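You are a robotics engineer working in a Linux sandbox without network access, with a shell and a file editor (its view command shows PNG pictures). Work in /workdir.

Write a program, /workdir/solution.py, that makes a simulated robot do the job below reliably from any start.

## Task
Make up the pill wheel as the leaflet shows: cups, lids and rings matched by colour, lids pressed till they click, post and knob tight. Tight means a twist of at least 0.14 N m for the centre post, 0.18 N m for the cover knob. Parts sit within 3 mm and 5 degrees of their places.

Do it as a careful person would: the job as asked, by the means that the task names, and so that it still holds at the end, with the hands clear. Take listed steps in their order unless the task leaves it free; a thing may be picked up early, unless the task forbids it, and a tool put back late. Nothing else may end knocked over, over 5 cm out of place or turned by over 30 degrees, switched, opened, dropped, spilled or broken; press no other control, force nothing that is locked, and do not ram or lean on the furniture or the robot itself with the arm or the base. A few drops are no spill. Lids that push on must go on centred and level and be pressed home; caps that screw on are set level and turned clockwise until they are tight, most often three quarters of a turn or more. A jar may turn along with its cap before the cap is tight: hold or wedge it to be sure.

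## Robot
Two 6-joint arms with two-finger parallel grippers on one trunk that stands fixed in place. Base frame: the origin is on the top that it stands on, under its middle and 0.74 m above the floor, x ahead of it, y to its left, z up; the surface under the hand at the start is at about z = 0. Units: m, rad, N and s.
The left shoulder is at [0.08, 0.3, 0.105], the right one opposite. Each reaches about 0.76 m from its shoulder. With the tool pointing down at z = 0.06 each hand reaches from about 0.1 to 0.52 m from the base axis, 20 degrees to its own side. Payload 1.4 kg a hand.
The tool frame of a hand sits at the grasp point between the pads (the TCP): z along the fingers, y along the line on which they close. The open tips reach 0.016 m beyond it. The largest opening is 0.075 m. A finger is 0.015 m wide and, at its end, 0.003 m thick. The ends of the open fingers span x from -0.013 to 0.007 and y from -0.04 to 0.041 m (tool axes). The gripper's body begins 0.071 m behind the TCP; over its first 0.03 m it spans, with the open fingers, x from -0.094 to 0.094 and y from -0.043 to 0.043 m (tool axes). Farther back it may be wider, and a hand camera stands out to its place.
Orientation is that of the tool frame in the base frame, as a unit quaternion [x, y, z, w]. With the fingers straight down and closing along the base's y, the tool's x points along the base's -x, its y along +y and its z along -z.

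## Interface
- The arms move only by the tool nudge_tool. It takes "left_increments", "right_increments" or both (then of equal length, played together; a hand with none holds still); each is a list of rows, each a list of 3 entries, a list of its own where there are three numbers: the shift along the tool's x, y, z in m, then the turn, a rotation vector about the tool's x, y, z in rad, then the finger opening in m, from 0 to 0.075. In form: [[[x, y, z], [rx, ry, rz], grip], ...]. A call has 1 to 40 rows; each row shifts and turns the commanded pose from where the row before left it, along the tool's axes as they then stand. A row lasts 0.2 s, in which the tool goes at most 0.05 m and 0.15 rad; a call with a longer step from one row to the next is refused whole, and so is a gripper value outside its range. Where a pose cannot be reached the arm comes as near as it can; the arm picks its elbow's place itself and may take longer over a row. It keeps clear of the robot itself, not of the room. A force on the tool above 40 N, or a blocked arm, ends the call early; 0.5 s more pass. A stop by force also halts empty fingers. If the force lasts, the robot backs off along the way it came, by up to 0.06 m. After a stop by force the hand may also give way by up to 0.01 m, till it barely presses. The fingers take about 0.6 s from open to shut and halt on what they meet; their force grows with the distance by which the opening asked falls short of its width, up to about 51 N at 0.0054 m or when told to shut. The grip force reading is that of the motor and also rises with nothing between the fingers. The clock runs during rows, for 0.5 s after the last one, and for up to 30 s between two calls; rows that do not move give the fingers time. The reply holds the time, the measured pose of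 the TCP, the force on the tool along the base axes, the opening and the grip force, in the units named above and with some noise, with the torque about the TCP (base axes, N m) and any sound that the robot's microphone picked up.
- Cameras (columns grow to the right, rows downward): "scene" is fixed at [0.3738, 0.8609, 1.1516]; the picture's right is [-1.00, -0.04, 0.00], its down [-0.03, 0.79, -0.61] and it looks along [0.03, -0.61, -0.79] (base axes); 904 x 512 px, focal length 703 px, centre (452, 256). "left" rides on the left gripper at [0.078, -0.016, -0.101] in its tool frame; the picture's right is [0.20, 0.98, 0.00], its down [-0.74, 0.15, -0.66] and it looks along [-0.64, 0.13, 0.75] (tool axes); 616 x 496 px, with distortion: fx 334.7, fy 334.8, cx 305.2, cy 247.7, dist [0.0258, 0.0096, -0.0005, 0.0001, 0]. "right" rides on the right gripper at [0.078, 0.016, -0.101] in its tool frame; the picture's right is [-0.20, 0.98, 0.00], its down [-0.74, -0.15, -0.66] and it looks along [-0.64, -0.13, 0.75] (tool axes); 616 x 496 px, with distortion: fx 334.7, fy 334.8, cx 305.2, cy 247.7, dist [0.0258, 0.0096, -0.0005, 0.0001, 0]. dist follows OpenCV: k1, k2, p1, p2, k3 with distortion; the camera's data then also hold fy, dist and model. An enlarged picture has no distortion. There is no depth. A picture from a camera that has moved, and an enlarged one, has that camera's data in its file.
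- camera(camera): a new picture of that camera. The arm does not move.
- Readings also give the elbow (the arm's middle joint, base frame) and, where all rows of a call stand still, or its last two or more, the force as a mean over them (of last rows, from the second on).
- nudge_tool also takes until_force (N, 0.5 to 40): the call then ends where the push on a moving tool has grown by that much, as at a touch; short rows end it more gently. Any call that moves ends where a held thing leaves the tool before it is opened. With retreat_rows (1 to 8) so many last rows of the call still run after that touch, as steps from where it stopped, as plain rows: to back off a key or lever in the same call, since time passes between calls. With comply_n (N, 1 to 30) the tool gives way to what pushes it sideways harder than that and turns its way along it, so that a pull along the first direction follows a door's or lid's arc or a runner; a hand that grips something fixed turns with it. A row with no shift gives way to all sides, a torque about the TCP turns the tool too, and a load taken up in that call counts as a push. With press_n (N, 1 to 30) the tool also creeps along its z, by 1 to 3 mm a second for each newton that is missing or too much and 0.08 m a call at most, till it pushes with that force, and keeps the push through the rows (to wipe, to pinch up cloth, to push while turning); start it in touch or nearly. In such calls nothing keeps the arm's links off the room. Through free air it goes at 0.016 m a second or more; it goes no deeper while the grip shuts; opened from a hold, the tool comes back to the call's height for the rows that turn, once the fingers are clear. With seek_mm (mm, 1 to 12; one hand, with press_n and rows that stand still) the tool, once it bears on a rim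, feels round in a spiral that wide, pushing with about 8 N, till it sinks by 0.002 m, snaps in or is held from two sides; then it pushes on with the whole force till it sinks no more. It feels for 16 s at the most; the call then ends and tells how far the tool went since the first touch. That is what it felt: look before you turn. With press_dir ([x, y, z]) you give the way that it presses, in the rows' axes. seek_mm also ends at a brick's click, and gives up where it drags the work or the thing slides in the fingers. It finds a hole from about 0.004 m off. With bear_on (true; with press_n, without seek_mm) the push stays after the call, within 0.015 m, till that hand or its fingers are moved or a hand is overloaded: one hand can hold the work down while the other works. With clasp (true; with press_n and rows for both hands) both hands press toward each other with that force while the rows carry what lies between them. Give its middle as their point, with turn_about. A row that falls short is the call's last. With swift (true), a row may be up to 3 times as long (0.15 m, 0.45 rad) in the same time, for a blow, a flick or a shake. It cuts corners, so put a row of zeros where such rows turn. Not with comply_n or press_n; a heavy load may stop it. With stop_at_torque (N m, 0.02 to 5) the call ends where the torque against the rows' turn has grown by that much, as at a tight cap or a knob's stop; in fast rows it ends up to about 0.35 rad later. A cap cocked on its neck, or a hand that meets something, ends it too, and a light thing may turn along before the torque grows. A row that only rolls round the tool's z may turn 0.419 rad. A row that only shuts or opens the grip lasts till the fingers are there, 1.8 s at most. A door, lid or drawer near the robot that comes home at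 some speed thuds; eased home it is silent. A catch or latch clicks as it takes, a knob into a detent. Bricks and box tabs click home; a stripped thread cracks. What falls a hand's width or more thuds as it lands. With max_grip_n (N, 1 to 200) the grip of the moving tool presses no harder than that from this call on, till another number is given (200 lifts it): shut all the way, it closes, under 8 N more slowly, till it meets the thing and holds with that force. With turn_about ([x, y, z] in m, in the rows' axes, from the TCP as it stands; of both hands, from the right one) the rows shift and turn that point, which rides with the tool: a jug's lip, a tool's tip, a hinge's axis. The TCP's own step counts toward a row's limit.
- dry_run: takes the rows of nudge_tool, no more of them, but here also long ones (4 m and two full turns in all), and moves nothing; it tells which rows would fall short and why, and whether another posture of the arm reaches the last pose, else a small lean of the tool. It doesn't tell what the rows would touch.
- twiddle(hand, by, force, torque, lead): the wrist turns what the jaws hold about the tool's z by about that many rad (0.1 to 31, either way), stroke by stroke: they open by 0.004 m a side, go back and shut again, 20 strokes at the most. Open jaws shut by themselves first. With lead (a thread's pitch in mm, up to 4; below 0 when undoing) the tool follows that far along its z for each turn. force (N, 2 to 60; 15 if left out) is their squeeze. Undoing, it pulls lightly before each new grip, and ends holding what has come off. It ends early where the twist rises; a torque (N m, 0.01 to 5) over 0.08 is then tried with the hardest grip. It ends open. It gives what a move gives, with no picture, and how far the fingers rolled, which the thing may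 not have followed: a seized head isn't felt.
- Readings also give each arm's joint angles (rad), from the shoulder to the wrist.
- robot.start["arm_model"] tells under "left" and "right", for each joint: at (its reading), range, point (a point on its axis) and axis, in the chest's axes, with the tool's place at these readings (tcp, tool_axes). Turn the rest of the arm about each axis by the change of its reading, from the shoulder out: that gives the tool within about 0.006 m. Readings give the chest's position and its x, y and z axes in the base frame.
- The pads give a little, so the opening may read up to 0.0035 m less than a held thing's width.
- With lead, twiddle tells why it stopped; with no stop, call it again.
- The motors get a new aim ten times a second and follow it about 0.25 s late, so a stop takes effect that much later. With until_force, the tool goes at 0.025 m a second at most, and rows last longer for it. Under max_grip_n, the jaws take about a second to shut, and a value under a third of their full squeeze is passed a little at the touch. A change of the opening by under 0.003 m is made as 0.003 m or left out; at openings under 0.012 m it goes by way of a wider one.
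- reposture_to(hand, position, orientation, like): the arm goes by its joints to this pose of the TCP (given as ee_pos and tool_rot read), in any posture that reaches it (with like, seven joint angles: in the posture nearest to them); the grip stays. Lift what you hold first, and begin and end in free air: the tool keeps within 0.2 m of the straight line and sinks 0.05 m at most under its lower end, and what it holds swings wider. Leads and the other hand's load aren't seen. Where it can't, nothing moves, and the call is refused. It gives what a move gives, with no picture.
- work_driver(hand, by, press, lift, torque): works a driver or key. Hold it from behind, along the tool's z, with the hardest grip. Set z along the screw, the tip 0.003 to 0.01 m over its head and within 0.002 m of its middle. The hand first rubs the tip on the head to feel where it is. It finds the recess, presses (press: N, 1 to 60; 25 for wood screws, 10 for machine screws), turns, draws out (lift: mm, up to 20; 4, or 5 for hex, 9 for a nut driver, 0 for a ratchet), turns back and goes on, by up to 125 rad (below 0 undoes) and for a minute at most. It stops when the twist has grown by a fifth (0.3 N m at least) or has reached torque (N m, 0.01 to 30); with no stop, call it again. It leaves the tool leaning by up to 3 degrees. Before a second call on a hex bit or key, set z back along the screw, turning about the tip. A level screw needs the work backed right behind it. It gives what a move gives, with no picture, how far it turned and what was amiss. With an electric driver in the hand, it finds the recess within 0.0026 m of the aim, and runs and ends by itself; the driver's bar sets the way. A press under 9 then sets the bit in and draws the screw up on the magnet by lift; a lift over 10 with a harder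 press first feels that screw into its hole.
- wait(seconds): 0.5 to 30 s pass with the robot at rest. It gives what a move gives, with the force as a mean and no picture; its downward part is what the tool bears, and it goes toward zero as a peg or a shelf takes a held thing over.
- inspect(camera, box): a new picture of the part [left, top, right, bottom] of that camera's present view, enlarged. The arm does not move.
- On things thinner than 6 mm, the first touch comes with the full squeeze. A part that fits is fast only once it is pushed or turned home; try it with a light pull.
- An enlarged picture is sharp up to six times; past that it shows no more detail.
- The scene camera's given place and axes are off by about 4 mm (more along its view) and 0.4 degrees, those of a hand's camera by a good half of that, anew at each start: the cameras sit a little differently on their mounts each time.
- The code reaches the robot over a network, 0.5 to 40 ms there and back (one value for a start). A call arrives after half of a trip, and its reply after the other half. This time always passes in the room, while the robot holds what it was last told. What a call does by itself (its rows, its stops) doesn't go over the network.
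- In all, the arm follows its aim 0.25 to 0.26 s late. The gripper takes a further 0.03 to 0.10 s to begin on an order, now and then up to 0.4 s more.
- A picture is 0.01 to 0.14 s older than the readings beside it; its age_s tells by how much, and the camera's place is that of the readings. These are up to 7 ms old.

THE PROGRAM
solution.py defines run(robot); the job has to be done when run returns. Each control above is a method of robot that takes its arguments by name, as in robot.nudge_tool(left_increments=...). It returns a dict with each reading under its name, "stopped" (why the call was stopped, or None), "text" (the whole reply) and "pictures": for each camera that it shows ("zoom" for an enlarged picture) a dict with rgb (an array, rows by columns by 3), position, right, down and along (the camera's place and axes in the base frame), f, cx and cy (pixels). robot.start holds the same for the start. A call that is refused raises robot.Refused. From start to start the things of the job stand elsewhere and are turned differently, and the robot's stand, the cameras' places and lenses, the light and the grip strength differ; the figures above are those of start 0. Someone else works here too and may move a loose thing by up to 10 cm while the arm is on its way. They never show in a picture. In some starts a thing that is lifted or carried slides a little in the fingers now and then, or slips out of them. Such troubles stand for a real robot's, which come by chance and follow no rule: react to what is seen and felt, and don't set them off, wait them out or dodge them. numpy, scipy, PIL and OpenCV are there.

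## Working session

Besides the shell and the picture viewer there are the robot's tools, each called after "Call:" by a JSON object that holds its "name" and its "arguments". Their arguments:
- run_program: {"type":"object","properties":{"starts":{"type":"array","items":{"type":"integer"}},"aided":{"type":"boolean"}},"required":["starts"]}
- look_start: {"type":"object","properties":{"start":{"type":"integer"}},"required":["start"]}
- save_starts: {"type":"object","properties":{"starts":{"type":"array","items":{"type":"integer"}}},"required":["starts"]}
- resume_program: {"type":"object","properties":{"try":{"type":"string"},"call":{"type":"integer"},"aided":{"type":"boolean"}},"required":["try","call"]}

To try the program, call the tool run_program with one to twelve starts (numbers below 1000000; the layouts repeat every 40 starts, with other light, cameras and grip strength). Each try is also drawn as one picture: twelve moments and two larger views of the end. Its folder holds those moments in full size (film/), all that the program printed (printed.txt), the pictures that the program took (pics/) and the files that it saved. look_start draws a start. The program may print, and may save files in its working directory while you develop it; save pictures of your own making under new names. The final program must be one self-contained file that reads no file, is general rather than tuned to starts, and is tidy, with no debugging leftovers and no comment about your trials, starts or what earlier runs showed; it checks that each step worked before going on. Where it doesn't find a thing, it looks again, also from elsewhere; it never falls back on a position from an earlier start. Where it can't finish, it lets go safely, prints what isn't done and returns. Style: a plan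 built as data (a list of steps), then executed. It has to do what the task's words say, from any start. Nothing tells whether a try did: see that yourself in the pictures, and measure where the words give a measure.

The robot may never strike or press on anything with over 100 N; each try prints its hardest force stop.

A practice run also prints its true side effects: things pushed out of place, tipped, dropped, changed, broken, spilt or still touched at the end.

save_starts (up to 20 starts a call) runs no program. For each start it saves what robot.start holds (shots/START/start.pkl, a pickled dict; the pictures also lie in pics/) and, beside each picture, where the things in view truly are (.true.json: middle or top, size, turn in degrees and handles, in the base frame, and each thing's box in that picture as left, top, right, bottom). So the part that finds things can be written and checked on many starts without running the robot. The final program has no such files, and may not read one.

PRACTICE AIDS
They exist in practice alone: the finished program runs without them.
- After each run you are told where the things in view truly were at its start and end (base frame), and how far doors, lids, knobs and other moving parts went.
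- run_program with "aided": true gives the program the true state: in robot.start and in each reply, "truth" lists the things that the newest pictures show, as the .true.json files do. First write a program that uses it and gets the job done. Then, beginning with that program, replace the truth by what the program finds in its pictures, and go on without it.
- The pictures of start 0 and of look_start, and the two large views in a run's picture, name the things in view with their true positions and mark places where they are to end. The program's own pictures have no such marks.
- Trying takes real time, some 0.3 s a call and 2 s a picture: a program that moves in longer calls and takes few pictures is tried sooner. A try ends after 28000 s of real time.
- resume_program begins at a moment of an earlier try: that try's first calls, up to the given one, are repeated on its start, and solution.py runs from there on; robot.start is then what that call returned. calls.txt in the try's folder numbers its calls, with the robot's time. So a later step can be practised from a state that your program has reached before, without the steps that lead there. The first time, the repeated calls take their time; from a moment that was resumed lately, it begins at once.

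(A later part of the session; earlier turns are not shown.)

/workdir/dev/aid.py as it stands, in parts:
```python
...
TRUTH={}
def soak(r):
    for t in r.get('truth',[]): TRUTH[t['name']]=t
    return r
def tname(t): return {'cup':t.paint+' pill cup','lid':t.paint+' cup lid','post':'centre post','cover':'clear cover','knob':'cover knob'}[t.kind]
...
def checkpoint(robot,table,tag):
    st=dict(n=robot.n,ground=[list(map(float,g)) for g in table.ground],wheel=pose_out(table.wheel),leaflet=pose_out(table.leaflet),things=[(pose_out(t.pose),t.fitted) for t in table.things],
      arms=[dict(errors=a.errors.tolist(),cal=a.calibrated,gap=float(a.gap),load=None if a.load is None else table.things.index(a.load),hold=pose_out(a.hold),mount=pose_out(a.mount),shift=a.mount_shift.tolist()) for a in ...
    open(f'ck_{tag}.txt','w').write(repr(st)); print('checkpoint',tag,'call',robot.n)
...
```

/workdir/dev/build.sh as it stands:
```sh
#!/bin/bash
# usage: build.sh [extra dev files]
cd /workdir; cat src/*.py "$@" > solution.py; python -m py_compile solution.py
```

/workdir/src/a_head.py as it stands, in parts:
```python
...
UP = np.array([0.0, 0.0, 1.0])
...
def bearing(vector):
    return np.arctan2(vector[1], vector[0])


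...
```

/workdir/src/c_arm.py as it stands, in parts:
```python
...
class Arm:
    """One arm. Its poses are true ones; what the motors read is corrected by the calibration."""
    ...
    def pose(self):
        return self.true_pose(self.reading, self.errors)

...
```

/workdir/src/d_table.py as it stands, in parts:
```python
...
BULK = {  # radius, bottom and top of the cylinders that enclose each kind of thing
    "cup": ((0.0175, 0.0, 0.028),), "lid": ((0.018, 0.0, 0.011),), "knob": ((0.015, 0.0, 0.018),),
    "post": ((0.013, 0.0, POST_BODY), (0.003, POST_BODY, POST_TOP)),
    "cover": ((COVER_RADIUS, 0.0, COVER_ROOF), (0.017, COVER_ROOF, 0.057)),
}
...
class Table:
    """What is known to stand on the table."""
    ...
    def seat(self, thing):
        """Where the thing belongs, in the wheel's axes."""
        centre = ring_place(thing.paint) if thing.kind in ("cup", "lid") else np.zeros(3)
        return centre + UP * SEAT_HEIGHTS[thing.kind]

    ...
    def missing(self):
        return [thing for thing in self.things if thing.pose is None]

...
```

```bash
cd /workdir && cat src/e_survey.py src/f_sight.py
```

```text
# ---------------------------------------------------------------- finding things

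CELL = 0.004
GRID = np.stack(np.meshgrid(np.arange(-0.2, 0.92, CELL), np.arange(-0.56, 0.8, CELL), [0.0], indexing="ij"), -1)[:, :, 0]
RANGE_ERROR = {"cup": 0.014, "lid": 0.008, "knob": 0.03, "post": 0.035, "cover": 0.015}  # of a distance told by size


def page_points(across, upward):
    return np.array([[-rise * np.sin(PAGE_LEAN), side, rise * np.cos(PAGE_LEAN)] for side in across for rise in upward])


def in_plain_sight(table, view, leaflet=True):
    """A mask of the picture without the arms and the leaflet."""
    free = np.ones(view.rgb.shape[:2], np.float32)
    for arm in table.arms:
        foot = [[*arm.root[:2], height, 0.04] for height in (0.02, 0.06)]
        for *middle, radius in np.vstack([foot, *arm_balls(arm, arm.pose, arm.gap)]):
            if radius > 0.015 and radius * view.scale(middle) < 0.2 * view.focal[0]:
                cv2.circle(free, view.project(middle).clip(-5000, 5000).astype(int).tolist(), int(1.2 * radius * view.scale(middle)), 0, -1)
    if leaflet and table.leaflet is not None:
        page = table.leaflet @ page_points(np.linspace(-0.51, 0.51, 9) * PAGE_WIDTH, np.linspace(0, PAGE_HEIGHT, 7))
        ahead = [point for point in page if view.scale(point) < view.focal[0] / 0.04]
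        if len(ahead) > 2:
            cv2.fillConvexPoly(free, cv2.convexHull(view.project(ahead).astype(np.int32)), 0)
    return free


def from_above(view, image, height):
    """The picture, laid out on the table's grid at that height."""
    return sample(image, view.project(GRID + UP * height))


def disc(radius):
    cells = np.arange(-int(radius / CELL), int(radius / CELL) + 1) * CELL
    return (np.hypot(*np.meshgrid(cells, cells)) <= radius).astype(np.float32)


def mean_round(image, radius):
    return cv2.filter2D(image, -1, disc(radius) / disc(radius).sum(), borderType=cv2.BORDER_CONSTANT)


def find_leaflet(table, view):
    """Fits the leaning page to the paper white in the picture."""
    free = in_plain_sight(table, view, leaflet=False)
    paper = cv2.GaussianBlur(view.mask("paper") * free, (0, 0), 1.5)
    across, upward = np.linspace(-0.5, 0.5, 15) * (PAGE_WIDTH - 0.016), np.linspace(0.008, PAGE_HEIGHT - 0.008, 9)
    page = page_points(across, upward)
    border = np.vstack([page_points(across, (-0.012, PAGE_HEIGHT + 0.012)), page_points(np.array([-0.5, 0.5]) * (PAGE_WIDTH + 0.024), upward)])

    def share(points, poses):
        cos, sin = np.cos(poses[:, 2:]), np.sin(poses[:, 2:])
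        x, y, z = points.T
        pixels = view.project(np.stack([poses[:, :1] + cos * x - sin * y, poses[:, 1:2] + sin * x + cos * y, z + 0 * cos], -1))
        return sample(paper, pixels).sum(1) / (sample(free, pixels).sum(1) + 0.15 * len(points))

    poses = np.array(list(itertools.product(np.arange(0.15, 0.9, 0.04), np.arange(-0.5, 0.55, 0.05), np.pi + np.arange(-1.4, 1.5, 0.2))))
    around = np.array(list(itertools.product((-1, 0, 1), repeat=3))) * [0.02, 0.025, 0.1]
    poses = poses[np.argsort(share(border, poses) - 2 * share(page, poses))[:60]]
    for shrink in (1.0, 1.0, 0.5, 0.5, 0.25, 0.25, 0.12, 0.12):
        trials = (poses[:, None] + shrink * around).reshape(-1, 3)
        scores = (share(page, trials) - share(border, trials)).reshape(len(poses), -1)
        poses += shrink * around[scores.argmax(1)]
    x, y, yaw = poses[scores.max(1).argmax()]
    if scores.max() > 0.3:
        table.leaflet = standing([x, y, 0.0], yaw)


def find_wheel(table, eye, view):
    """Looks for the seven colours in their circle; tells whether they were found."""
    free = in_plain_sight(table, view)
    paints = [paint for paint, _ in wheel_solids(table)[:len(COLOURS)]]
    maps = [np.minimum(mean_round(from_above(view, view.mask(paint) * free, RING[1][1]), 0.026), 0.12) for paint in paints]
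    deck = mean_round(from_above(view, view.mask("paper") * free, DECK), DISC[0][0])
    options = []
    for yaw in np.radians(np.arange(0, 360, 6)):
        offsets = [np.round(turn(UP * yaw) @ ring_place(colour) / CELL).astype(int)[:2] for colour in COLOURS]
        votes = 0.6 * deck + sum(np.roll(found, -offset, (0, 1)) for found, offset in zip(maps, offsets))
        options.append((votes.max(), yaw, np.argmax(votes)))
    votes, yaw, cell = max(options)
    if votes < 0.4:
        return False
    guess = standing(GRID.reshape(-1, 3)[cell], yaw)
    close = eye.look(guess.p, 0.13)
    for slack in (0.014, 0.005):
        guess, share = fit(close, wheel_solids(table), guess, np.array([slack, slack, 0.0005]), np.array([1e-4, 1e-4, 0.15]))
    if share > 0.3:
        table.move_wheel(guess)
    return share > 0.3


def candidates(table, view, free, thing):
    """Places where the picture has a patch of the thing's colour and size that nothing else accounts for."""
    radius = 0.02 if thing.kind == "post" else thing.radius
    found = from_above(view, view.mask("clear" if thing.kind == "cover" else thing.paint) * free, BULK[thing.kind][0][2] / 2)
    score = mean_round(found, radius) - 0.8 * mean_round(found, 2.2 * radius)
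    taken = [(other.middle, 0.02) for other in table.standing_things() if other is not thing and other.paint == thing.paint]
    taken += [(other.middle, COVER_RADIUS) for other in table.standing_things() if other is table.cover is not thing]
    taken += [(table.wheel.p, 0.105)] if table.wheel is not None else []
    for place, reach in taken + [(fixture, fixture[2] + 0.01) for fixture in table.fixtures]:
        score[np.linalg.norm(GRID[..., :2] - place[:2], axis=2) < reach] = 0
    places = []
    while score.max() > 0.3 and len(places) < 4:
        places.append(GRID.reshape(-1, 3)[np.argmax(score)])
        score[np.linalg.norm(GRID - places[-1], axis=2) < 2 * radius] = 0
    return places


def lying(thing, middle, yaw):
    """The pose of the thing on its side, with its axis toward yaw."""
    axes = turn(UP * yaw) @ turn([0, np.pi / 2, 0])
    return Pose(axes, np.array([middle[0], middle[1], thing.width / 2]) - axes @ thing.points.mean(0))


def pinpoint(view, thing, guess, slack):
    """The pose of a thing that rests near the guess, and the share of its outline that is seen there."""
    pose, score = match(view, thing.paint, thing.points, guess, slack)
    sway = 1e-4 if guess.tilt < 0.4 else np.array([1e-4, 1e-4, 0.2])
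    pose, share = fit(view, [(thing.paint, thing.points)], pose, 0.005, sway)
    middle = thing.points.mean(0)
    distance = np.linalg.norm(pose @ middle - view.pose.p)
    ray, back = (pose @ middle - view.pose.p) / distance, guess @ middle - pose @ middle
    # The distance is told by the thing's size, by the height at which it rests, and by the guess.
    shifts = (0.0, back[2] / min(ray[2], -0.05), back @ ray)
    spreads = np.array([RANGE_ERROR[thing.kind] * distance, 0.002 / ray[2], slack / 2])
    return pose.shifted(ray * np.average(shifts, weights=spreads ** -2)), share * (score > 0.3)


def stud_shown(view, pose):
    """How much a thin rod stands out where the post's stud would be."""
    rod = view.project(pose @ np.outer(np.linspace(POST_BODY + 0.008, POST_TOP - 0.002, 12), UP))
    across = (rod[-1] - rod[0])[::-1] * [1, -1] / (np.linalg.norm(rod[-1] - rod[0]) + 1e-6) * view.scale(pose.p)
    profile = sample(view.tone, rod[:, None] + np.outer(np.linspace(-0.006, 0.006, 13), across)).mean(0)
    return np.linalg.norm(profile[4:9, None] - profile[[0, -1]], axis=2).min(1).max()


def looks_hollow(view, pose, top):
    inner = view.project(pose @ rims(((0.004, top), (0.007, top), (0.01, top))))
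    rim = view.project(pose @ rims(((0.0142, top),)))
    return np.median(sample(view.val, inner)) < 0.85 * np.median(sample(view.val, rim))


def readings(view, thing, place):
    """The ways in which the patch at this place could be the thing: how well each fits, and the pose."""
    pose, share = pinpoint(view, thing, standing(place), 0.03 if thing.kind == "cover" else 0.018)
    if thing.kind in ("cup", "lid"):
        hollow = looks_hollow(view, pose, SHAPES[thing.kind][-1][1])
        return [(share - 0.25 * (hollow != (thing.kind == "cup")), pose)]
    if thing.kind != "post":
        return [(share, pose)]
    found = [(share, pose)]
    for yaw in np.radians(np.arange(0, 180, 22.5)):
        pose, share = pinpoint(view, thing, lying(thing, place, yaw), 0.018)
        found += [(share, pose), (share, lying(thing, pose @ thing.points.mean(0), bearing(-pose.R[:, 2])))]
    return sorted(((share - 0.3 + 2 * min(stud_shown(view, pose), 0.15), pose) for share, pose in found), key=lambda pair: -pair[0])


def survey(table, eye):
    """Takes a picture and finds in it what is missing, or no longer where it was."""
    view = eye.look()
    if table.wheel is None:
        find_wheel(table, eye, view)
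    free = in_plain_sight(table, view)
    loose = [thing for thing in table.things if not thing.fitted and all(arm.load is not thing for arm in table.arms)]
    for thing in loose:
        places = candidates(table, view, free, thing)
        if thing.pose is not None:
            if any(span(place, thing.middle) < thing.radius + 0.004 for place in places) and thing is not table.cover:
                continue
            places = [place for place in places if 0.02 < span(place, thing.middle) < 0.14]
        for place in places:
            close = eye.look(place + thing.points.mean(0), 0.06 if thing is table.cover else 0.05)
            alike = [other for other in table.things if other.paint == thing.paint]
            (score, pose), seen = max(((readings(close, other, place)[0], other) for other in alike), key=lambda pair: pair[0][0])
            if score > 0.55 and seen in loose:
                seen.pose = pose
                table.ground.append(pose.p[:2].tolist())
                if seen is thing:
                    break


# ---------------------------------------------------------------- the hands' cameras

def fingertip(side, gap):
    """The last 16 mm of a finger, in the tool's axes."""
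    corners = np.array([(6.2, 0.3, 16), (6.2, 3.1, 16), (-4.8, 0.3, 16), (-4.8, 3.1, 16),
                        (6.2, 0.8, 0), (6.2, 6.5, 0), (-20.5, 0.8, 0), (-20.5, 3.6, 0)]) / 1000
    return (corners + [0, gap / 2, 0]) * [1, side, 1]


def wheel_solids(table):
    """The coloured parts of the wheel as far as it is made up. They look pale through the cover."""
    solids = [(colour, rims(RING, ring_place(colour))) for colour in COLOURS]
    solids += [(thing.paint, thing.points + table.seat(thing))
               for thing in table.things if thing.fitted and thing.kind in ("cup", "lid")]
    veiled = table.cover.fitted or any(arm.load is table.cover for arm in table.arms)
    return [("pale " + paint if veiled else paint, points) for paint, points in solids]


def landmarks(table):
    """Loose things of bright colour whose places are known."""
    return [thing for thing in table.standing_things() if thing.kind in ("cup", "lid") and thing.upright and not thing.fitted]


def swivel_to_landmarks(view, table):
    """Turns the camera's pose till the colours in the picture lie on the landmarks."""
    marks = [(thing.paint, thing.middle) for thing in landmarks(table)]
    if table.wheel is not None:
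        marks += [(colour, table.wheel @ (ring_place(colour) + UP * DECK)) for colour in COLOURS]
    reach, votes = 60, 0.0
    for paint, place in marks:
        if view.shows(place):
            blurred = cv2.GaussianBlur(view.mask(paint), (0, 0), min(40.0, 0.014 * view.scale(place)))
            padded = cv2.copyMakeBorder(blurred, *[reach] * 4, cv2.BORDER_CONSTANT, value=0)
            votes = votes + cv2.getRectSubPix(padded, (2 * reach + 1,) * 2, tuple(view.project(place) + reach))
    if np.max(votes) > 0:
        down, right = (np.array(np.unravel_index(np.argmax(votes), votes.shape)) - reach) / view.focal[::-1]
        view.pose = view.pose @ Pose(turn([0.9 * down, -0.9 * right, 0]), np.zeros(3))


def sightings(view, table):
    """Landmarks in the picture: place on the table, place in the camera's axes, and the worth of that distance."""
    swivel_to_landmarks(view, table)
    found = []
    if table.wheel is not None and view.shows(table.wheel.p):
        pose, share = fit(view, wheel_solids(table), table.wheel, 0.012, 0.06)
        if share > 0.5:
            found += [(table.wheel @ spot, pose @ spot, 1.0) for spot in (ring_place(colour) + UP * DECK for colour in COLOURS)]
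    for thing in landmarks(table):
        if view.shows(thing.middle, 0.025) and view.scale(thing.middle) > 900:
            guess, score = match(view, thing.paint, thing.points, thing.pose, 0.02)
            pose, share = fit(view, [(thing.paint, thing.points)], guess, 0.006, 1e-4)
            if score > 0.6 and share > 0.7:
                found.append((thing.middle, pose @ thing.points.mean(0), 0.25))
    return [(place, view.pose.inverse() @ seen, worth) for place, seen, worth in found]


def mount_offset(arm, view):
    """Where the open fingertips show in the picture, against where they should."""
    guess = view.pose @ arm.lens(arm.errors).inverse()
    pose, share = fit(view, [("dark", fingertip(side, arm.opening)) for side in (-1, 1)], guess, 0.004, 1e-4)
    return (guess.inverse() @ pose).p if share > 0.5 else None


def solve_errors(arm, records):
    def misses(errors):
        parts = [errors / ERROR_SPREAD]
        for reading, places, seen, worth in records:
            miss = (arm.true_pose(reading, errors) @ arm.lens(errors)).inverse() @ places - seen
            rays = seen / np.linalg.norm(seen, axis=1, keepdims=True)
            miss -= rays * (miss * rays).sum(1, keepdims=True) * (1 - worth[:, None])
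            parts.append(miss.ravel() / 0.0012)
        return np.concatenate(parts)

    solution = least_squares(misses, arm.errors, loss="soft_l1", x_scale=ERROR_SPREAD, max_nfev=25)
    arm.errors = solution.x
    return float(np.median(np.abs(solution.fun[len(ERROR_SPREAD):]))) * 0.0012


def vantage(table, arm, place, pitch, lean, roll, distances=(0.115, 0.15)):
    """A pose from which the hand's camera has the place well in view, or None."""
    room = Room(table, arm)
    swing = bearing(place - arm.root)
    for back, short in itertools.product(distances, (0.0, 0.04, -0.04, 0.08)):
        axes = wrist_axes(swing, pitch, lean, roll) @ FINGERS_DOWN
        pose = Pose(axes, place - short * heading(swing) - axes @ [-0.015, 0, back])
        if arm.reserve(pose) > 0.05 and room.at(pose, WIDE_OPEN) > 0.035:
            return pose
    return None


def calibrate(table, arm, centre):
    """Looks at the landmarks round the centre from several sides, and finds what the readings are off by."""
    postures = [(0.1, 0, 0), (0.1, 0, -0.8), (0.15, 0, -1.6), (0.15, 0.45, -1.5), (0.65, 0, 0), (0.15, -0.45, 1.5),
                (0.15, 0, 1.6), (0.1, 0, 0.8), (0.35, 0.3, 0.3), (0.35, -0.3, -0.3)]
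    records, scatter = [], 1.0
    arm.jaws(WIDE_OPEN)
    offsets = []
    for posture in postures:
        pose = vantage(table, arm, centre, *posture)
        if pose is None:
            continue
        travel(table, arm, pose)
        view = arm.look()
        offset = mount_offset(arm, view)
        if offset is not None:
            offsets.append(arm.mount_shift - offset)
            arm.mount_shift = np.median(offsets, axis=0)
        found = sightings(view, table)
        if found:
            records.append((arm.reading, *(np.array(column) for column in zip(*found))))
            scatter = solve_errors(arm, records)
    if len(records) < 3 or scatter > 0.002 or not offsets:
        raise Trouble(f"the {arm.side} arm could not be calibrated")
    arm.calibrated = True


def lookouts(table, place, rolls, distances):
    """Arms and poses from which a hand's camera sees the place."""
    for arm in sorted(table.arms, key=lambda arm: span(arm.root, place) - 0.15 * arm.sign):
        for roll in rolls if arm.calibrated else ():
            poses = (vantage(table, arm, place, pitch, 0.0, roll, distances) for pitch in (0.0, 0.3, 0.55, 0.8))
            pose = next((pose for pose in poses if pose is not None), None)
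            if pose is not None:
                yield arm, pose


def search(table, found, near):
    """Looks round until found() holds: with the scene camera, then with the hands' cameras from place to place."""
    survey(table, table.scene)
    if found():
        return True
    for arm in table.arms:
        park(table, arm)
    survey(table, table.scene)
    places = [np.array([x, y, 0.0]) for x in (0.1, 0.3, 0.5, 0.68) for y in (-0.35, -0.12, 0.1, 0.32, 0.55)]
    for place in [near * [1, 1, 0]] + sorted(places, key=lambda place: span(place, near)):
        for arm, pose in itertools.islice(lookouts(table, place, (0.0, 0.8, -0.8), (0.16, 0.2, 0.25)), 2):
            if found():
                return True
            travel(table, arm, pose)
            survey(table, arm)
    return found()


def examine_post(table):
    """Looks at the post from near by until it is plain whether it stands, or which way it lies."""
    post = table.post
    for arm, pose in lookouts(table, post.middle, (0.0, 0.8, -0.8), (0.11, 0.15)):
        travel(table, arm, pose)
        found = readings(arm.look(post.middle, 0.055), post, post.middle * [1, 1, 0])
        score, best = found[0]
        if score > 0.5 and all(score - other > 0.08 for other, rival in found if rival.R[:, 2] @ best.R[:, 2] < 0.5):
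            post.pose = best
            return
        if score < 0.3:
            break
    table.lose(post)
    raise Trouble("the post is not where it was")


def track_wheel(table, arm):
    """Finds the wheel anew in the hand's picture, near where it was; tells whether that worked."""
    view = arm.look()
    hidden = [] if arm.load is None else [silhouette(view, arm.pose @ arm.hold, arm.load.points)[1]]
    level = standing(table.wheel.p, bearing(table.wheel.R[:, 0]))
    pose, share = fit(view, wheel_solids(table), level, 0.008, np.array([0.008, 0.008, 0.08]), hidden)
    if share > 0.3:
        table.move_wheel(pose)
    return share > 0.3


def refind_wheel(table, arm):
    """Finds the wheel after it has been moved."""
    if not any(find_wheel(table, eye, eye.look()) for eye in (arm, table.scene)):
        table.lose_wheel()
        raise Trouble("the wheel is not where it was")
```

```bash
cd /workdir && cat src/g_hands.py src/h_fit.py src/i_plan.py
```

```text
# ---------------------------------------------------------------- taking and setting down

TIP_HEIGHTS = {"cup": 0.013, "lid": 0.003, "knob": 0.0035, "post": 0.022, "cover": 0.0455}  # over the thing's underside
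SQUEEZE = {"cup": 14, "lid": 16, "knob": 22, "post": 25, "cover": 30}
PAD = np.array([0.001, 0.0, 0.010])
FINGER_ENDS = np.array([[0.007, 0.0, 0.016], [-0.005, 0.0, 0.016]])
LEEWAY = 0.007  # between each finger and the thing, on the way down
HOVER = 0.045
ROOMY = 0.014
YAWS = np.radians(np.arange(0, 360, 10))
PITCHES = (0.0, -0.25, 0.15, 0.3, 0.45, 0.6, 0.7, 0.8, 0.9, 1.0, 1.1, 1.2)


def grasp_pose(thing, pose, yaw, pitch, higher=0.0):
    """The tool's pose for pinching the thing across its axis."""
    axes = facing(yaw, pitch)
    if pose.tilt < 0.4:
        pinch, tips = pose.p, pose.p[2] + TIP_HEIGHTS[thing.kind] + higher
    else:
        pinch = pose @ (UP * 0.6 * BULK[thing.kind][0][2])
        tips = pinch[2] - 0.008
    place = pinch - axes @ PAD
    return Pose(axes, np.array([place[0], place[1], tips - (FINGER_ENDS @ axes[2]).min()]))


def above(pose, height=HOVER):
    """Up from a grasp; a leaning hand also draws back a little."""
    return pose.shifted(height * (UP - 0.35 * pose.R[:, 2] * [1, 1, 0]))


def merit(arm, room, pose, gap):
    """How good a pose is to work at; None if it won't do."""
    reserve = arm.reserve(pose)
    if reserve < 0.02:
        return None
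    space = min(room.at(pose, gap), room.at(arm.nearest(above(pose, 0.025)), gap) - 0.002)
    if space < 0.003:
        return None
    return min(space, ROOMY) / ROOMY + 0.3 * min(reserve / 0.15, 1) - 0.02 * abs(arm.joints(pose)[5])


def grasps(table, arm, thing, pose, pitches):
    """The ways for this arm to take the thing, best first: merit and (yaw, pitch, higher)."""
    room = Room(table, arm, thing, pose)
    along = bearing(pose.R[:, 2])
    yaws = YAWS if pose.tilt < 0.4 else (along, along + np.pi)
    found = []
    for yaw, pitch in itertools.product(yaws, pitches):
        for higher in (0.0, 0.005) if thing.kind == "cup" and pitch > 0.7 else (0.0,):
            worth = merit(arm, room, grasp_pose(thing, pose, yaw, pitch, higher), thing.width + 2 * LEEWAY)
            if worth is not None:
                found.append((worth - 0.5 * abs(pitch) - 20 * higher, (yaw, pitch, higher)))
    return sorted(found, reverse=True)


def lower_onto(arm, goal, within):
    """Comes down the last stretch in corrected steps."""
    arm.settle(above(goal, 0.012), 1.5 * within, tries=3)
    arm.move(above(goal, 0.002))
    return arm.settle(goal, within, tries=3)


def seen_in_hand(arm):
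    """The load's pose in the tool's axes as the camera has it, or None. It can only slide and rock between the pads."""
    thing = arm.load
    view = arm.look(arm.pose @ (arm.hold @ thing.points.mean(0)), 0.038)
    view.pose = arm.lens(arm.errors)
    pose, share = fit(view, [(thing.paint, thing.points)], arm.hold, np.array([0.003, 0.0005, 0.005]), np.array([0.005, 0.08, 0.005]))
    return pose if share > 0.45 else None


def check_hold(arm):
    """Notes how the load has slid since it was taken; tells whether it still sits well enough."""
    if not arm.grips(arm.load):
        raise Trouble(f"the {arm.load} has slipped out")
    before, now = arm.hold_as_seen, seen_in_hand(arm)
    if before is None or now is None:
        return True
    slid = now @ before.inverse()
    shift, rocked = np.linalg.norm(slid @ arm.hold.p - arm.hold.p), np.linalg.norm(turn_vector(slid.R))
    if shift > 0.0012 or rocked > 0.03:
        arm.hold, arm.hold_as_seen = slid @ arm.hold, now
    return shift < 0.004 and rocked < 0.1


def take(table, arm, thing, way):
    """Takes the thing and lifts it a little."""
    arm.gap = thing.width + 2 * LEEWAY
    travel(table, arm, above(grasp_pose(thing, thing.pose, *way)))
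    pose, share = pinpoint(arm.look(thing.middle, 0.045), thing, thing.pose, 0.018)
    if share < 0.45:
        table.lose(thing)
        raise Trouble(f"the {thing} is not where it was")
    thing.pose, goal = pose, grasp_pose(thing, pose, *way)
    if Room(table, arm, thing, pose).at(goal, arm.gap) < 0.0:
        raise Trouble(f"there is no room round the {thing}")
    lower_onto(arm, goal, 0.0012)
    if np.linalg.norm(arm.pose.p - goal.p) > 0.005:
        raise Trouble(f"the hand does not get down to the {thing}")
    arm.jaws(0, max_grip_n=SQUEEZE[thing.kind])
    if not arm.grips(thing):
        raise Trouble(f"the fingers missed the {thing}")
    hold = arm.pose.inverse() @ thing.pose
    arm.load, arm.hold = thing, hold.shifted([0, -(hold @ thing.points.mean(0))[1], 0])
    arm.hold_as_seen = seen_in_hand(arm)
    arm.move(arm.nearest(above(arm.pose, 0.02)))


def let_go(arm, leeway):
    thing, arm.load = arm.load, None
    thing.pose = arm.pose @ arm.hold
    arm.jaws(thing.width + 2 * leeway)


def free_spots(table, thing, near):
    """Places among the known things that have room for this one, best first."""
    grid = np.array(list(itertools.product(np.arange(0.08, 0.56, 0.02), np.arange(-0.16, 0.7, 0.02))))
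    edges = ConvexHull(table.ground).equations
    pillars = table.pillars(without=thing)
    space = (np.linalg.norm(grid[:, None] - pillars[:, :2], axis=2) - pillars[:, 2]).min(1) - thing.radius
    reach = np.linalg.norm(grid - table.left.root[:2], axis=1)
    usable = ((grid @ edges[:, :2].T + edges[:, 2]).max(1) < 0) & (space > 0.015) & (reach > 0.16) & (reach < 0.46)
    worth = 12 * np.minimum(space, 0.045) - np.linalg.norm(grid - near[:2], axis=1) - 2 * np.maximum(reach - 0.42, 0)
    return [np.append(grid[index], 0.0) for index in np.argsort(-worth) if usable[index]]


def raising_grasps(table, arm, thing, pose):
    """The ways to take a lying thing that let the hand stand it up."""
    ways = grasps(table, arm, thing, pose, (0.75, -0.75, 0.85, -0.85))
    return [(worth, way) for worth, way in ways if facing(*way[:2])[:, 2] @ pose.R[:, 2] < 0]


def handy(table, thing, pose, least):
    """Whether the left hand can go on with the thing from this pose."""
    left = table.left
    ways = grasps(table, left, thing, pose, (0.0,)) if pose.tilt < 0.4 else raising_grasps(table, left, thing, pose)
    return bool(ways) and ways[0][0] + 0.5 * abs(ways[0][1][1]) > least


def parking(table, arm, attitude):
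    """Where to set the load down, in that attitude, so that the left hand can go on with it."""
    thing, room = arm.load, Room(table, arm, arm.load)
    for least, spot in itertools.product((1.1, 0.7), free_spots(table, thing, thing.pose.p)):
        options = []
        for yaw in YAWS[::2]:
            pose = standing(spot, yaw) @ attitude
            worth = merit(arm, room, pose @ arm.hold.inverse(), thing.width + 2 * LEEWAY)
            if worth is not None and worth > least:
                options.append((worth, yaw))
        for _, yaw in sorted(options, reverse=True)[:1 if attitude.tilt < 0.4 else None]:
            if handy(table, thing, standing(spot, yaw) @ attitude, least):
                return standing(spot, yaw) @ attitude
    raise Trouble(f"there is no free place for the {thing}")


def set_down(table, arm, attitude):
    thing, place = arm.load, parking(table, arm, attitude)
    travel(table, arm, above(place @ arm.hold.inverse(), 0.025))
    check_hold(arm)
    arm.settle(arm.nearest(above(place @ arm.hold.inverse(), 0.006)), 0.002)
    arm.press(2)
    let_go(arm, LEEWAY)
    thing.pose = Pose(place.R, np.append(thing.pose.p[:2], place.p[2]))
    arm.move(arm.nearest(above(arm.pose)))


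def next_move(table, thing):
    """Which arm takes the thing and how, and in what attitude it sets it down; None once it can go on the wheel."""
    def best(ways_of):
        return max(((worth, way, arm.sign) for arm in table.arms if arm.calibrated for worth, way in ways_of(arm)), default=None)

    attitude = standing([0.0, 0.0, 0.0])
    if thing.upright and handy(table, thing, thing.pose, 0.65):
        return table.left, grasps(table, table.left, thing, thing.pose, (0.0,))[0][1], None
    choice = None if thing.upright else best(lambda arm: raising_grasps(table, arm, thing, thing.pose))
    if choice is None:
        choice = best(lambda arm: grasps(table, arm, thing, thing.pose, PITCHES))
        attitude = attitude if thing.upright else lying(thing, (0.0, 0.0), 0.0)
    if choice is None:
        raise Trouble(f"no hand can take the {thing}")
    _, way, sign = choice
    ready = thing.upright and sign > 0 and way[1] == 0.0
    return table.left if sign > 0 else table.right, way, None if ready else attitude


def bring(table, thing):
    """Gets the thing into the left hand, upright and held from straight above."""
    survey(table, table.scene)
    for _ in range(4):
        if thing is table.post:
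            examine_post(table)
        arm, way, attitude = next_move(table, thing)
        take(table, arm, thing, way)
        if attitude is None:
            return
        set_down(table, arm, attitude)
    raise Trouble(f"the {thing} could not be brought within reach")


# ---------------------------------------------------------------- fitting

# Heights over the seat: where a part first meets the wheel, and where it stops before it is turned or pressed home.
ENTRY = {"post": 0.011, "cup": 0.009, "lid": 0.0065, "cover": 0.026, "knob": 0.009}
REST = {"post": 0.005, "cup": 0.0, "lid": 0.0015, "cover": 0.0, "knob": 0.005}
TIGHT = {"post": 0.14, "knob": 0.18}
RELEASE = 0.004
STROKE_START, STROKE = 1.9, 3.8


def best_yaw(table, arm, thing, pose_at, gap):
    """The turn about the upright that leaves the hand most room and its joints most play."""
    room = Room(table, arm, thing)
    poses = [(pose_at(yaw), yaw) for yaw in YAWS]
    options = [(100 * min(room.at(pose, gap), 0.008) + 2 * min(arm.reserve(pose), 0.15) - 0.02 * abs(arm.joints(pose)[5]), yaw)
               for pose, yaw in poses if arm.reserve(pose) > 0.02 and room.at(pose, gap) > 0]
    if not options:
        raise Trouble(f"the hand cannot reach the place for the {thing}")
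    return max(options)[1]


def height_on_axis(table, arm, thing):
    """How far over its seat the camera sees a part that sits on the wheel; None if it isn't centred there."""
    seat = standing(table.wheel @ table.seat(thing))
    view = arm.look(seat @ thing.points.mean(0), 0.04)
    mates = [(paint, points) for paint, points in wheel_solids(table) if paint == thing.paint][:COLOURS.count(thing.paint) + (thing.kind == "lid")]
    hidden = [silhouette(view, table.wheel, points)[1] for _, points in mates]
    pose, share = fit(view, [(thing.paint, thing.points)], seat, np.array([0.0006, 0.0006, 0.006]), 1e-4, hidden)
    return pose.p[2] - seat.p[2] if share > 0.4 and span(pose.p, seat.p) < 0.0025 else None


def set_on(table, thing):
    """Lines the part in the left hand up with its seat and lowers it until it rests there."""
    arm, entry, rest = table.left, ENTRY[thing.kind], REST[thing.kind]

    def over_seat(height, yaw):
        return standing(table.wheel @ (table.seat(thing) + UP * height), yaw) @ arm.hold.inverse()

    def left_to_go():
        return ((arm.pose @ arm.hold).p[2] - (table.wheel @ table.seat(thing))[2] - rest) / (entry - rest)

    for _ in range(3):
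        yaw = best_yaw(table, arm, thing, lambda yaw: over_seat(rest, yaw), thing.width + 2 * RELEASE)
        travel(table, arm, over_seat(0.05, yaw))
        if not track_wheel(table, arm):
            refind_wheel(table, arm)
            continue
        if not check_hold(arm):
            raise Trouble(f"the {thing} has slid in the fingers")
        arm.settle(over_seat(entry + 0.008, yaw), 0.0012, tries=3)
        if not track_wheel(table, arm):
            continue
        arm.settle(over_seat(entry + 0.004, yaw), 0.0007, tries=6)
        arm.press(3)
        if left_to_go() > 0.45:
            arm.press(6, seek_mm=4)
        if left_to_go() < 0.6:
            return
    raise Trouble(f"the {thing} does not go into its place")


def leave(table, thing):
    """Lets go of a part that rests on its seat, and rises."""
    arm = table.left
    let_go(arm, RELEASE)
    thing.fitted = True
    table.move_wheel(table.wheel)
    arm.move(arm.nearest(above(arm.pose, 0.03)))


def place(table, thing):
    """Puts a part on its seat and checks that it sits there."""
    if thing.fitted:
        return
    bring(table, thing)
    table.left.clicked = False
    set_on(table, thing)
    leave(table, thing)
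    track_wheel(table, table.left)
    height = height_on_axis(table, table.left, thing)
    print("   height", thing, height)


def press_home(table, lid):
    """Presses the lid's middle with the shut fingertips until it clicks."""
    arm = table.left

    def over_lid(height, yaw):
        top = table.wheel @ (table.seat(lid) + UP * (BULK["lid"][0][2] + height))
        return Pose(facing(yaw), top - facing(yaw) @ FINGER_ENDS.mean(0))

    yaw = best_yaw(table, arm, lid, lambda yaw: over_lid(0.0, yaw), 0.0)
    if np.linalg.norm(turn_vector(facing(yaw).T @ arm.pose.R)) > 0.1 or span(arm.pose.p, lid.pose.p) > 0.01:
        travel(table, arm, over_lid(0.025, yaw))
    arm.jaws(0, max_grip_n=10)
    if not track_wheel(table, arm):
        refind_wheel(table, arm)
        raise Trouble("the wheel has been moved")
    arm.settle(over_lid(0.007, yaw), 0.001)
    for force in (16, 23, 30):
        arm.press(force)
        if arm.clicked:
            break
    arm.move(arm.nearest(above(arm.pose, 0.03)))
    if not arm.clicked:
        raise Trouble(f"the {lid} has not clicked")


def screw_tight(table, thing):
    """Turns the part clockwise, stroke by stroke, until two strokes in a row end at the twist that is needed."""
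    arm = table.left

    def on_axis(yaw):
        return grasp_pose(thing, standing(table.wheel @ (table.seat(thing) + UP * 0.0025)), yaw, 0.0)

    def arc(by, height=None):
        """Clockwise round the wheel's axis."""
        poses = [on_axis(yaw) for yaw in bearing(-arm.pose.R[:, 0]) - np.linspace(0, by, int(abs(by) / 0.12) + 2)[1:]]
        return [pose if height is None else pose.shifted(UP * (height - pose.p[2])) for pose in poses]

    stops = 0
    for _ in range(16):
        arm.follow(arc(arm.joints(arm.pose)[5] - STROKE_START))
        if not track_wheel(table, arm):
            raise Trouble("the wheel is not where it was")
        arm.settle(arc(0.0)[-1], 0.001, tries=3)
        arm.jaws(0, max_grip_n=45)
        if not arm.grips(thing):
            raise Trouble(f"the fingers missed the {thing}")
        stopped = arm.follow(arc(STROKE, arm.pose.p[2]), press_n=7, stop_at_torque=TIGHT[thing.kind] + 0.08)
        arm.press(1, rows=2)
        arm.jaws(thing.width + 2 * LEEWAY)
        stops = stops + 1 if stopped else 0
        if stops == 2:
            break
    arm.move(arm.nearest(above(arm.pose, 0.03)))
    track_wheel(table, arm)
    height = height_on_axis(table, arm, thing)
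    print("   height", thing, height)
    if stops < 2:
        raise Trouble(f"the {thing} is not tight")


# ---------------------------------------------------------------- the plan

def look_round(table, _):
    """Finds the leaflet, the wheel and the parts, first with the arms as they stand and then with them out of the way."""
    for arm in (table.right, table.left, None):
        find_leaflet(table, table.scene.look())
        if arm is not None:
            park(table, arm)
    survey(table, table.scene)


def calibrate_arm(table, arm):
    survey(table, table.scene)
    near = sorted((thing.middle for thing in landmarks(table)), key=lambda place: span(place, arm.root))[:6]
    if arm is table.left and table.wheel is not None:
        near = [table.wheel.p]
    if not near:
        raise Trouble(f"the {arm.side} arm has nothing to be calibrated on")
    calibrate(table, arm, np.median(near, axis=0))


def find_all(table, _):
    if not search(table, lambda: table.wheel is not None and not table.missing(), table.last_seen):
        raise Trouble("not found: " + ", ".join(map(str, table.missing() or ["the wheel"])))


def recover(table):
    """After a mishap: sets down what is still held, lifts the hands, and finds what has gone astray."""
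    for arm in table.arms:
        thing = arm.load
        if thing is not None:
            arm.jaws(0)
            if arm.grips(thing):
                arm.move(arm.nearest(above(arm.pose, 0.02)))
                set_down(table, arm, standing([0.0, 0.0, 0.0]) if (arm.pose @ arm.hold).tilt < 0.8 else lying(thing, (0.0, 0.0), 0.0))
            else:
                thing.pose, arm.load = arm.pose @ arm.hold, None
                table.lose(thing)
        if arm.opening < 0.04:
            arm.jaws(arm.opening + 2 * RELEASE)
        if arm.pose.p[2] < 0.11:
            arm.move(arm.nearest(above(arm.pose, 0.11 - arm.pose.p[2])))
    if table.left.calibrated and (table.wheel is None or table.missing()):
        find_all(table, None)


def carry_out(table, plan):
    for index, (action, subject, aim) in enumerate(plan):
        for attempt in range(5):
            try:
                if attempt:
                    recover(table)
                action(table, subject)
                break
            except Trouble as trouble:
                print(f"{aim}: {trouble}")
        else:
            return plan[index:]
    return []


def run(robot):
    table = Table(robot)
    cups, lids = table.cups.values(), table.lids.values()
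    undone = carry_out(table, [(look_round, None, "look round")]
                       + [(calibrate_arm, arm, f"calibrate the {arm.side} arm") for arm in table.arms]
                       + [(find_all, None, "find the parts")])
    if not undone:
        def nearest_first(things):
            return sorted(things, key=lambda thing: span(thing.pose.p, table.left.root))
        plan = [(place, table.post, "set the post on"), (screw_tight, table.post, "screw the post tight")]
        plan += [(place, cup, f"put the {cup} in") for cup in nearest_first(cups)]
        for lid in nearest_first(lids):
            plan += [(place, lid, f"set the {lid} on"), (press_home, lid, f"press the {lid} home")]
        plan += [(place, table.cover, "put the cover on"), (place, table.knob, "set the knob on"), (screw_tight, table.knob, "screw the knob tight")]
        undone = carry_out(table, plan)
    for arm in table.arms:
        park(table, arm)
    print("Not done: " + ", ".join(aim for _, _, aim in undone) if undone else "The pill wheel is made up.")
```

```bash
cd /workdir && ls dev runs shots | head -120 && cat dev/aid.py dev/res.sh dev/off.py dev/sh.py dev/sv1.py
```

```text
dev:
aid.py
build.sh
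cal1.py
cal2.py
cal3.py
cal3_16_left.pkl
cal3_16_right.pkl
cal3_28_left.pkl
cal3_28_right.pkl
cal3_5_left.pkl
cal3_5_right.pkl
cal3_62_left.pkl
cal3_62_right.pkl
cal_16.pkl
cal_45.pkl
cal_5.pkl
col.py
e1.py
e10.py
e2.py
e3.py
e4.py
e5.py
e6.py
e7.py
e8.py
e9.py
explib.py
geo1.py
hand1.py
kin0.py
kin1.py
lay.py
leaflets.pkl
off.py
prof.pkl
prof.py
prof2.py
prof3.py
prof4.py
res.sh
sh.py
sv1.py
t1.py
t_fit.py
tips.py
tips2.py
v1.py
vis0.py

runs:
003_start16
004_start16
005_start16
005_start45
005_start5
006_start16
007_start16
007_start28
007_start5
007_start62
008_start0
008_start16
009_start28
009_start5
010_start28
011_start28
012_start28
013_start28
014_start28
015_start28
016_start28
017_start28

shots:
0
1
10
11
12
13
14
15
16
17
18
19
2
20
21
22
23
24
25
26
27
28
29
3
30
31
32
33
34
35
36
37
38
39
4
5
6
7
8
9
import pickle
np.set_printoptions(precision=2,suppress=True,linewidth=170)
TRUTH={}
def soak(r):
    for t in r.get('truth',[]): TRUTH[t['name']]=t
    return r
def tname(t): return {'cup':t.paint+' pill cup','lid':t.paint+' cup lid','post':'centre post','cover':'clear cover','knob':'cover knob'}[t.kind]
def tpose(thing):
    t=TRUTH[tname(thing)]; c=np.array(t['centre'],float)
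    if thing.kind=='post' and c[2]<0.02:
        a=heading(np.radians(t['yaw'])); print('post truth',t); return None
    c[2]=t['foot_top_z'][0]; return standing(c)
def truth_table(robot,table):
    soak(robot.start); soak(robot.camera(camera='scene'))
    for th in table.things:
        if tname(th) in TRUTH: th.pose=tpose(th)
    table.ground+=[th.pose.p[:2].tolist() for th in table.things if th.pose is not None]
    t=TRUTH['pill wheel base']; table.wheel=standing([*t['centre'][:2],0],np.radians(t['yaw']-90))
    table.leaflet=standing(table.wheel@np.array([-0.22,0.13,0])if False else table.wheel.p+0.23*heading(np.radians(t['yaw']+90))+0.13*heading(np.radians(t['yaw'])),np.radians(t['yaw']-90))
def show(arm,tag=''):
    r=arm.reply; h=arm.side; P=arm.pose
    extra=[l for l in r['text'].split('\n') if not l.startswith(('left_','right_','chest','time_s','left joints','right joints','stopped'))]
    print(f"{tag:14s} t={r['time_s']} p={P.p*1000} tilt={np.degrees(Pose(P.R@FINGERS_DOWN,P.p).tilt):.1f} yaw={np.degrees(bearing(-P.R[:,0])):.0f} F={r[h+'_contact_force']} T={r[h+'_ft_torque']} o={r[h+'_opening']} g={r[h+'_grip_force']}",r['stopped'] or '',extra or '')
class Spy:
    def __init__(s,robot): s._r=robot; s.start=robot.start; s.n=0
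    def __getattr__(s,name):
        f=getattr(s._r,name)
        def call(**k):
            s.n+=1; return soak(f(**k))
        return call
def pose_out(p): return None if p is None else (p.R.tolist(),p.p.tolist())
def pose_in(p): return None if p is None else Pose(np.array(p[0]),np.array(p[1]))
def checkpoint(robot,table,tag):
    st=dict(n=robot.n,ground=[list(map(float,g)) for g in table.ground],wheel=pose_out(table.wheel),leaflet=pose_out(table.leaflet),things=[(pose_out(t.pose),t.fitted) for t in table.things],
      arms=[dict(errors=a.errors.tolist(),cal=a.calibrated,gap=float(a.gap),load=None if a.load is None else table.things.index(a.load),hold=pose_out(a.hold),mount=pose_out(a.mount),shift=a.mount_shift.tolist()) for a in table.arms])
    open(f'ck_{tag}.txt','w').write(repr(st)); print('checkpoint',tag,'call',robot.n)
def restore(robot,st):
    robot.start=dict(robot.wait(seconds=0.5)); robot.start['pictures']={n:robot.camera(camera=n)['pictures'][n] for n in('scene','left','right')}
    robot.n+=st['n']
    table=Table([Arm(robot,'left'),Arm(robot,'right')]); table.wheel=pose_in(st['wheel']); table.leaflet=pose_in(st['leaflet'])
    for t,(p,f) in zip(table.things,st['things']): t.pose=pose_in(p); t.fitted=f
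    table.ground=st.get('ground') or table.ground+[th.pose.p[:2].tolist() for th in table.things if th.pose is not None]
    for a,d in zip(table.arms,st['arms']):
        a.errors=np.array(d['errors']); a.calibrated=d['cal']; a.gap=d['gap']; a.load=None if d['load'] is None else table.things[d['load']]; a.hold=pose_in(d['hold']); a.mount=pose_in(d['mount']); a.mount_shift=np.array(d['shift'])
    return table
def tshow(*names):
    for n in names:
        t=TRUTH.get(n); print('   truth',n,t and (t['centre'],t['yaw'],t['tilt'],t['foot_top_z'],{k:v for k,v in t.items() if k not in('name','centre','size','yaw','tilt','foot_top_z','box')}))
#!/bin/bash
# usage: res.sh checkpoint-file dev-file...
cd /workdir; ck=$1; shift; (cat src/*.py dev/aid.py; echo "CK=$(cat $ck)"; cat "$@") > solution.py; python -m py_compile solution.py
import glob,json,sys
exec(''.join(open(f).read() for f in sorted(glob.glob('/workdir/src/*.py'))))
import pickle
from PIL import Image
np.set_printoptions(precision=2,suppress=True,linewidth=170)
def load(path):
    d=json.load(open(path.replace('.png','.json'))); d['rgb']=np.array(Image.open(path).convert('RGB')); return View(d)
def overlay(v,solids,pose,reach=3,im=None):
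    im=(v.rgb*255).astype(np.uint8).copy() if im is None else im
    for paint,pts in solids:
        sp,px,nr=outline(v,pose,pts); off=edge_offsets(v,paint,px,nr,reach)
        for u,n,o in zip(px,nr,off):
            cv2.circle(im,tuple(np.round(u*16).astype(int)),14,(0,0,0) if np.isfinite(o) else (255,0,0),-1,cv2.LINE_AA,4)
            if np.isfinite(o): cv2.circle(im,tuple(np.round((u+n*o)*16).astype(int)),14,(0,255,255),-1,cv2.LINE_AA,4)
    return im
def sheet(ims,cols,path='/workdir/view/a.png',size=None):
    if size: ims=[cv2.resize(i,size,interpolation=cv2.INTER_AREA) for i in ims]
    ims=ims+[np.zeros_like(ims[0])]*(-len(ims)%cols)
    Image.fromarray(np.vstack([np.hstack(ims[i:i+cols]) for i in range(0,len(ims),cols)])).save(path)
import sys,glob,numpy as np,cv2
from PIL import Image
run=sys.argv[1]; cols=int(sys.argv[2]); ims=[]
for n in sys.argv[3:]:
    f=glob.glob(f'/workdir/runs/{run}*/pics/{int(n):03d}_*.png')[0]; im=cv2.resize(np.array(Image.open(f).convert('RGB')),(616,496),interpolation=cv2.INTER_AREA); cv2.putText(im,n,(8,28),0,0.9,(255,0,0),2); ims.append(im)
ims+=[ims[0]*0]*(-len(ims)%cols)
S=np.vstack([np.hstack(ims[i:i+cols]) for i in range(0,len(ims),cols)])
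if S.shape[1]>1500: k=1500/S.shape[1]; S=cv2.resize(S,None,fx=k,fy=k,interpolation=cv2.INTER_AREA)
Image.fromarray(S).save('/workdir/view/a.png')
import sys,time; sys.path.insert(0,'dev')
from off import *
class Fake:
    def __init__(s,n): s.start=pickle.load(open(f'shots/{n}/start.pkl','rb')); s.T={t['name']:t for t in json.load(open(f'shots/{n}/pics/000_scene.true.json'))['things']}
    def camera(s,camera): return s.start
    def inspect(s,camera,box):
        p=dict(s.start['pictures'][camera]); l,t,r,b=map(int,box); k=904/(r-l)
        p['rgb']=cv2.resize(p['rgb'][t:b,l:r],None,fx=k,fy=k,interpolation=cv2.INTER_CUBIC); p['f']*=k; p['cx']=(p['cx']-l+.5)*k-.5; p['cy']=(p['cy']-t+.5)*k-.5
        return {'pictures':{'zoom':p}}
def tname(t): return {'cup':t.paint+' pill cup','lid':t.paint+' cup lid','post':'centre post','cover':'clear cover','knob':'cover knob'}[t.kind]
if __name__=='__main__':
  ims=[]; out={}
  for n in range(40):
    r=Fake(n); table=Table([Arm(r,'left'),Arm(r,'right')]); eye=Camera(r,'scene'); v=eye.look(); t0=time.time()
    sc=find_leaflet(table,v); t1=time.time(); ok=find_wheel(table,eye,v); w=r.T['pill wheel base']; t2=time.time()
    free=in_plain_sight(table,v); im=(v.rgb*255*(0.6+0.4*free[...,None])).astype(np.uint8)
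    if table.leaflet is not None:
        cv2.polylines(im,[v.project(table.leaflet@page_points((-.21,.21),(0,.297)))[[0,1,3,2]].astype(np.int32)],True,(255,0,0),2); out[n]=(table.leaflet.p.tolist(),bearing(table.leaflet.R[:,0]))
    miss=[];extra=0
    for th in table.things:
        C=candidates(table,v,free,th); t=r.T.get(tname(th))
        for c in C: cv2.circle(im,v.project(c).astype(int).tolist(),14,(255,0,255),1)
        extra+=len(C)
        if t and 'box' in t and not any(span(c,t['centre'])<0.03 for c in C): miss.append(str(th))
    print(n,'leaf %.2f'%sc,table.leaflet and (table.leaflet.p[:2],round(np.degrees(bearing(table.leaflet.R[:,0])))),'wheel',ok and ((table.wheel.p[:2]-w['centre'][:2])*1000,round(np.degrees(wrap(bearing(table.wheel.R[:,0])-np.radians(w['yaw']-90))))),'cand',extra,'miss',miss,'%.1f %.1f %.1f'%(t1-t0,t2-t1,time.time()-t2))
    cv2.putText(im,str(n),(5,45),0,1.6,(255,0,0),3); ims.append(im)
  sheet(ims[:20],4,'view/a.png',(452,256)); sheet(ims[20:],4,'view/b.png',(452,256)); pickle.dump(out,open('dev/leaflets.pkl','wb'))
```

View /workdir/start0/pics/000_scene.png

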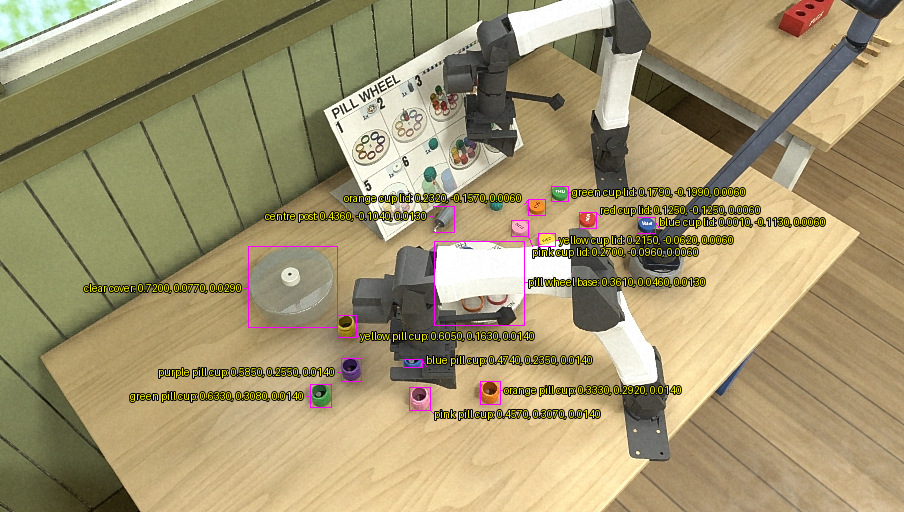

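```bash
cd /workdir && python - <<'E'
import re
s=open('dev/aid.py').read()
s=s.replace("table=Table([Arm(robot,'left'),Arm(robot,'right')]);","table=Table(robot);")
open('dev/aid.py','w').write(s)
E
cat > dev/trace.py <<'E'
import time as _time, traceback
SPY=None
def _stamp():
    return f"[{SPY.n:4d} {SPY.t:6.1f}s]"
class Spy:
    def __init__(s,robot): s._r=robot; s.start=robot.start; s.n=0; s.t=0; s.Refused=robot.Refused; soak(robot.start)
    def __getattr__(s,name):
        f=getattr(s._r,name)
        def call(**k):
            s.n+=1; r=soak(f(**k)); s.t=r.get('time_s',s.t)
            if r.get('stopped'): print(_stamp(),'   stopped:',r['stopped'])
            for l in r.get('text','').split('\n'):
                if l.startswith('heard'): print(_stamp(),'   ',l)
            return r
        return call
def _fmt(a):
    if isinstance(a,Arm): return a.side
    if isinstance(a,Thing): return str(a)
    if isinstance(a,Pose): return f"P{a.p*1000}t{np.degrees(a.tilt):.0f}"
    if isinstance(a,(Table,Camera)) or callable(a): return ''
    if isinstance(a,tuple): return '('+' '.join(_fmt(x) for x in a)+')'
    if isinstance(a,(float,np.floating)): return f"{a:.4f}"
    return str(a)
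_depth=0
def _wrap(name,after=None,quiet=False):
    f=globals()[name]
    def g(*a,**k):
        global _depth
        if not quiet: print(_stamp(),' '*_depth+name,*[x for x in map(_fmt,a) if x])
        _depth+=1
        try: r=f(*a,**k)
        finally: _depth-=1
        if after: after(r,*a)
        return r
    g.__name__=name; globals()[name]=g
def _off(thing):
    t=TRUTH.get(tname(thing))
    if t is None or thing.pose is None: return f"{thing}: {'None' if thing.pose is None else thing.pose.p*1000} truth {t and t['centre']}"
    c=np.array(t['centre']); mid=thing.pose@(UP*BULK[thing.kind][-1][2]/2)
    return f"{thing}: off {(mid-c)*1000} tilt {np.degrees(thing.pose.tilt):.0f}/{t['tilt']}"
def _say(*a): print(_stamp(),' '*_depth+'  ->',*a)
def _report(r,table,*a):
    w=TRUTH.get('pill wheel base')
    _say('wheel',table.wheel and (table.wheel.p*1000,round(np.degrees(bearing(table.wheel.R[:,0])))),w and (w['centre'],w['yaw']-90),'leaflet',table.leaflet and (table.leaflet.p*1000,round(np.degrees(bearing(table.leaflet.R[:,0])))))
    for t in table.things: print('      ',_off(t))
_wrap('look_round',_report); _wrap('find_all',lambda r,table,*a:(_say('missing',table.missing())))
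_wrap('calibrate',lambda r,table,arm,*a:_say(arm.errors*1000,arm.mount_shift*1000))
_wrap('solve_errors',lambda r,arm,rec:_say('scatter %.2f'%(r*1000),len(rec[-1][1])),True)
_wrap('examine_post',lambda r,table:_say(_off(table.post),np.degrees(bearing(table.post.pose.R[:,2])),TRUTH['centre post']['yaw']))
_wrap('take',lambda r,table,arm,th,way:_say(_off(th),'open',arm.opening,'seen',arm.hold_as_seen is not None and (arm.hold_as_seen.p-arm.hold.p)*1000))
_wrap('set_down',lambda r,table,arm,att:None)
_wrap('let_go',lambda r,arm,l:None,True)
_wrap('set_on',lambda r,table,th:_say('rest',((table.left.pose@table.left.hold).p-table.wheel@table.seat(th))*1000))
_wrap('check_hold',lambda r,arm:None if r else _say('hold bad'),True)
_wrap('track_wheel',lambda r,table,arm:None if r else _say('track failed'),True)
_wrap('height_on_axis',lambda r,table,arm,th:_say('height',r and round(r*1000,1),'truth',TRUTH[tname(th)]['foot_top_z'],TRUTH[tname(th)]['tilt']),True)
for _n in ('refind_wheel','search','recover','press_home','screw_tight'): _wrap(_n)
_wrap('place',lambda r,table,th:checkpoint(SPY,table,str(th).replace(' ','_')))
_run=run
def run(robot):
    global SPY
    SPY=Spy(robot); t0=_time.process_time()
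    try: _run(SPY)
    except Exception: traceback.print_exc(file=__import__('sys').stdout)
    print('cpu',round(_time.process_time()-t0),'calls',SPY.n,'time',SPY.t)
E
sed -i "s/; print('checkpoint',tag,'call',robot.n)//" dev/aid.py
dev/build.sh dev/aid.py dev/trace.py
```

```text
(no output)
```

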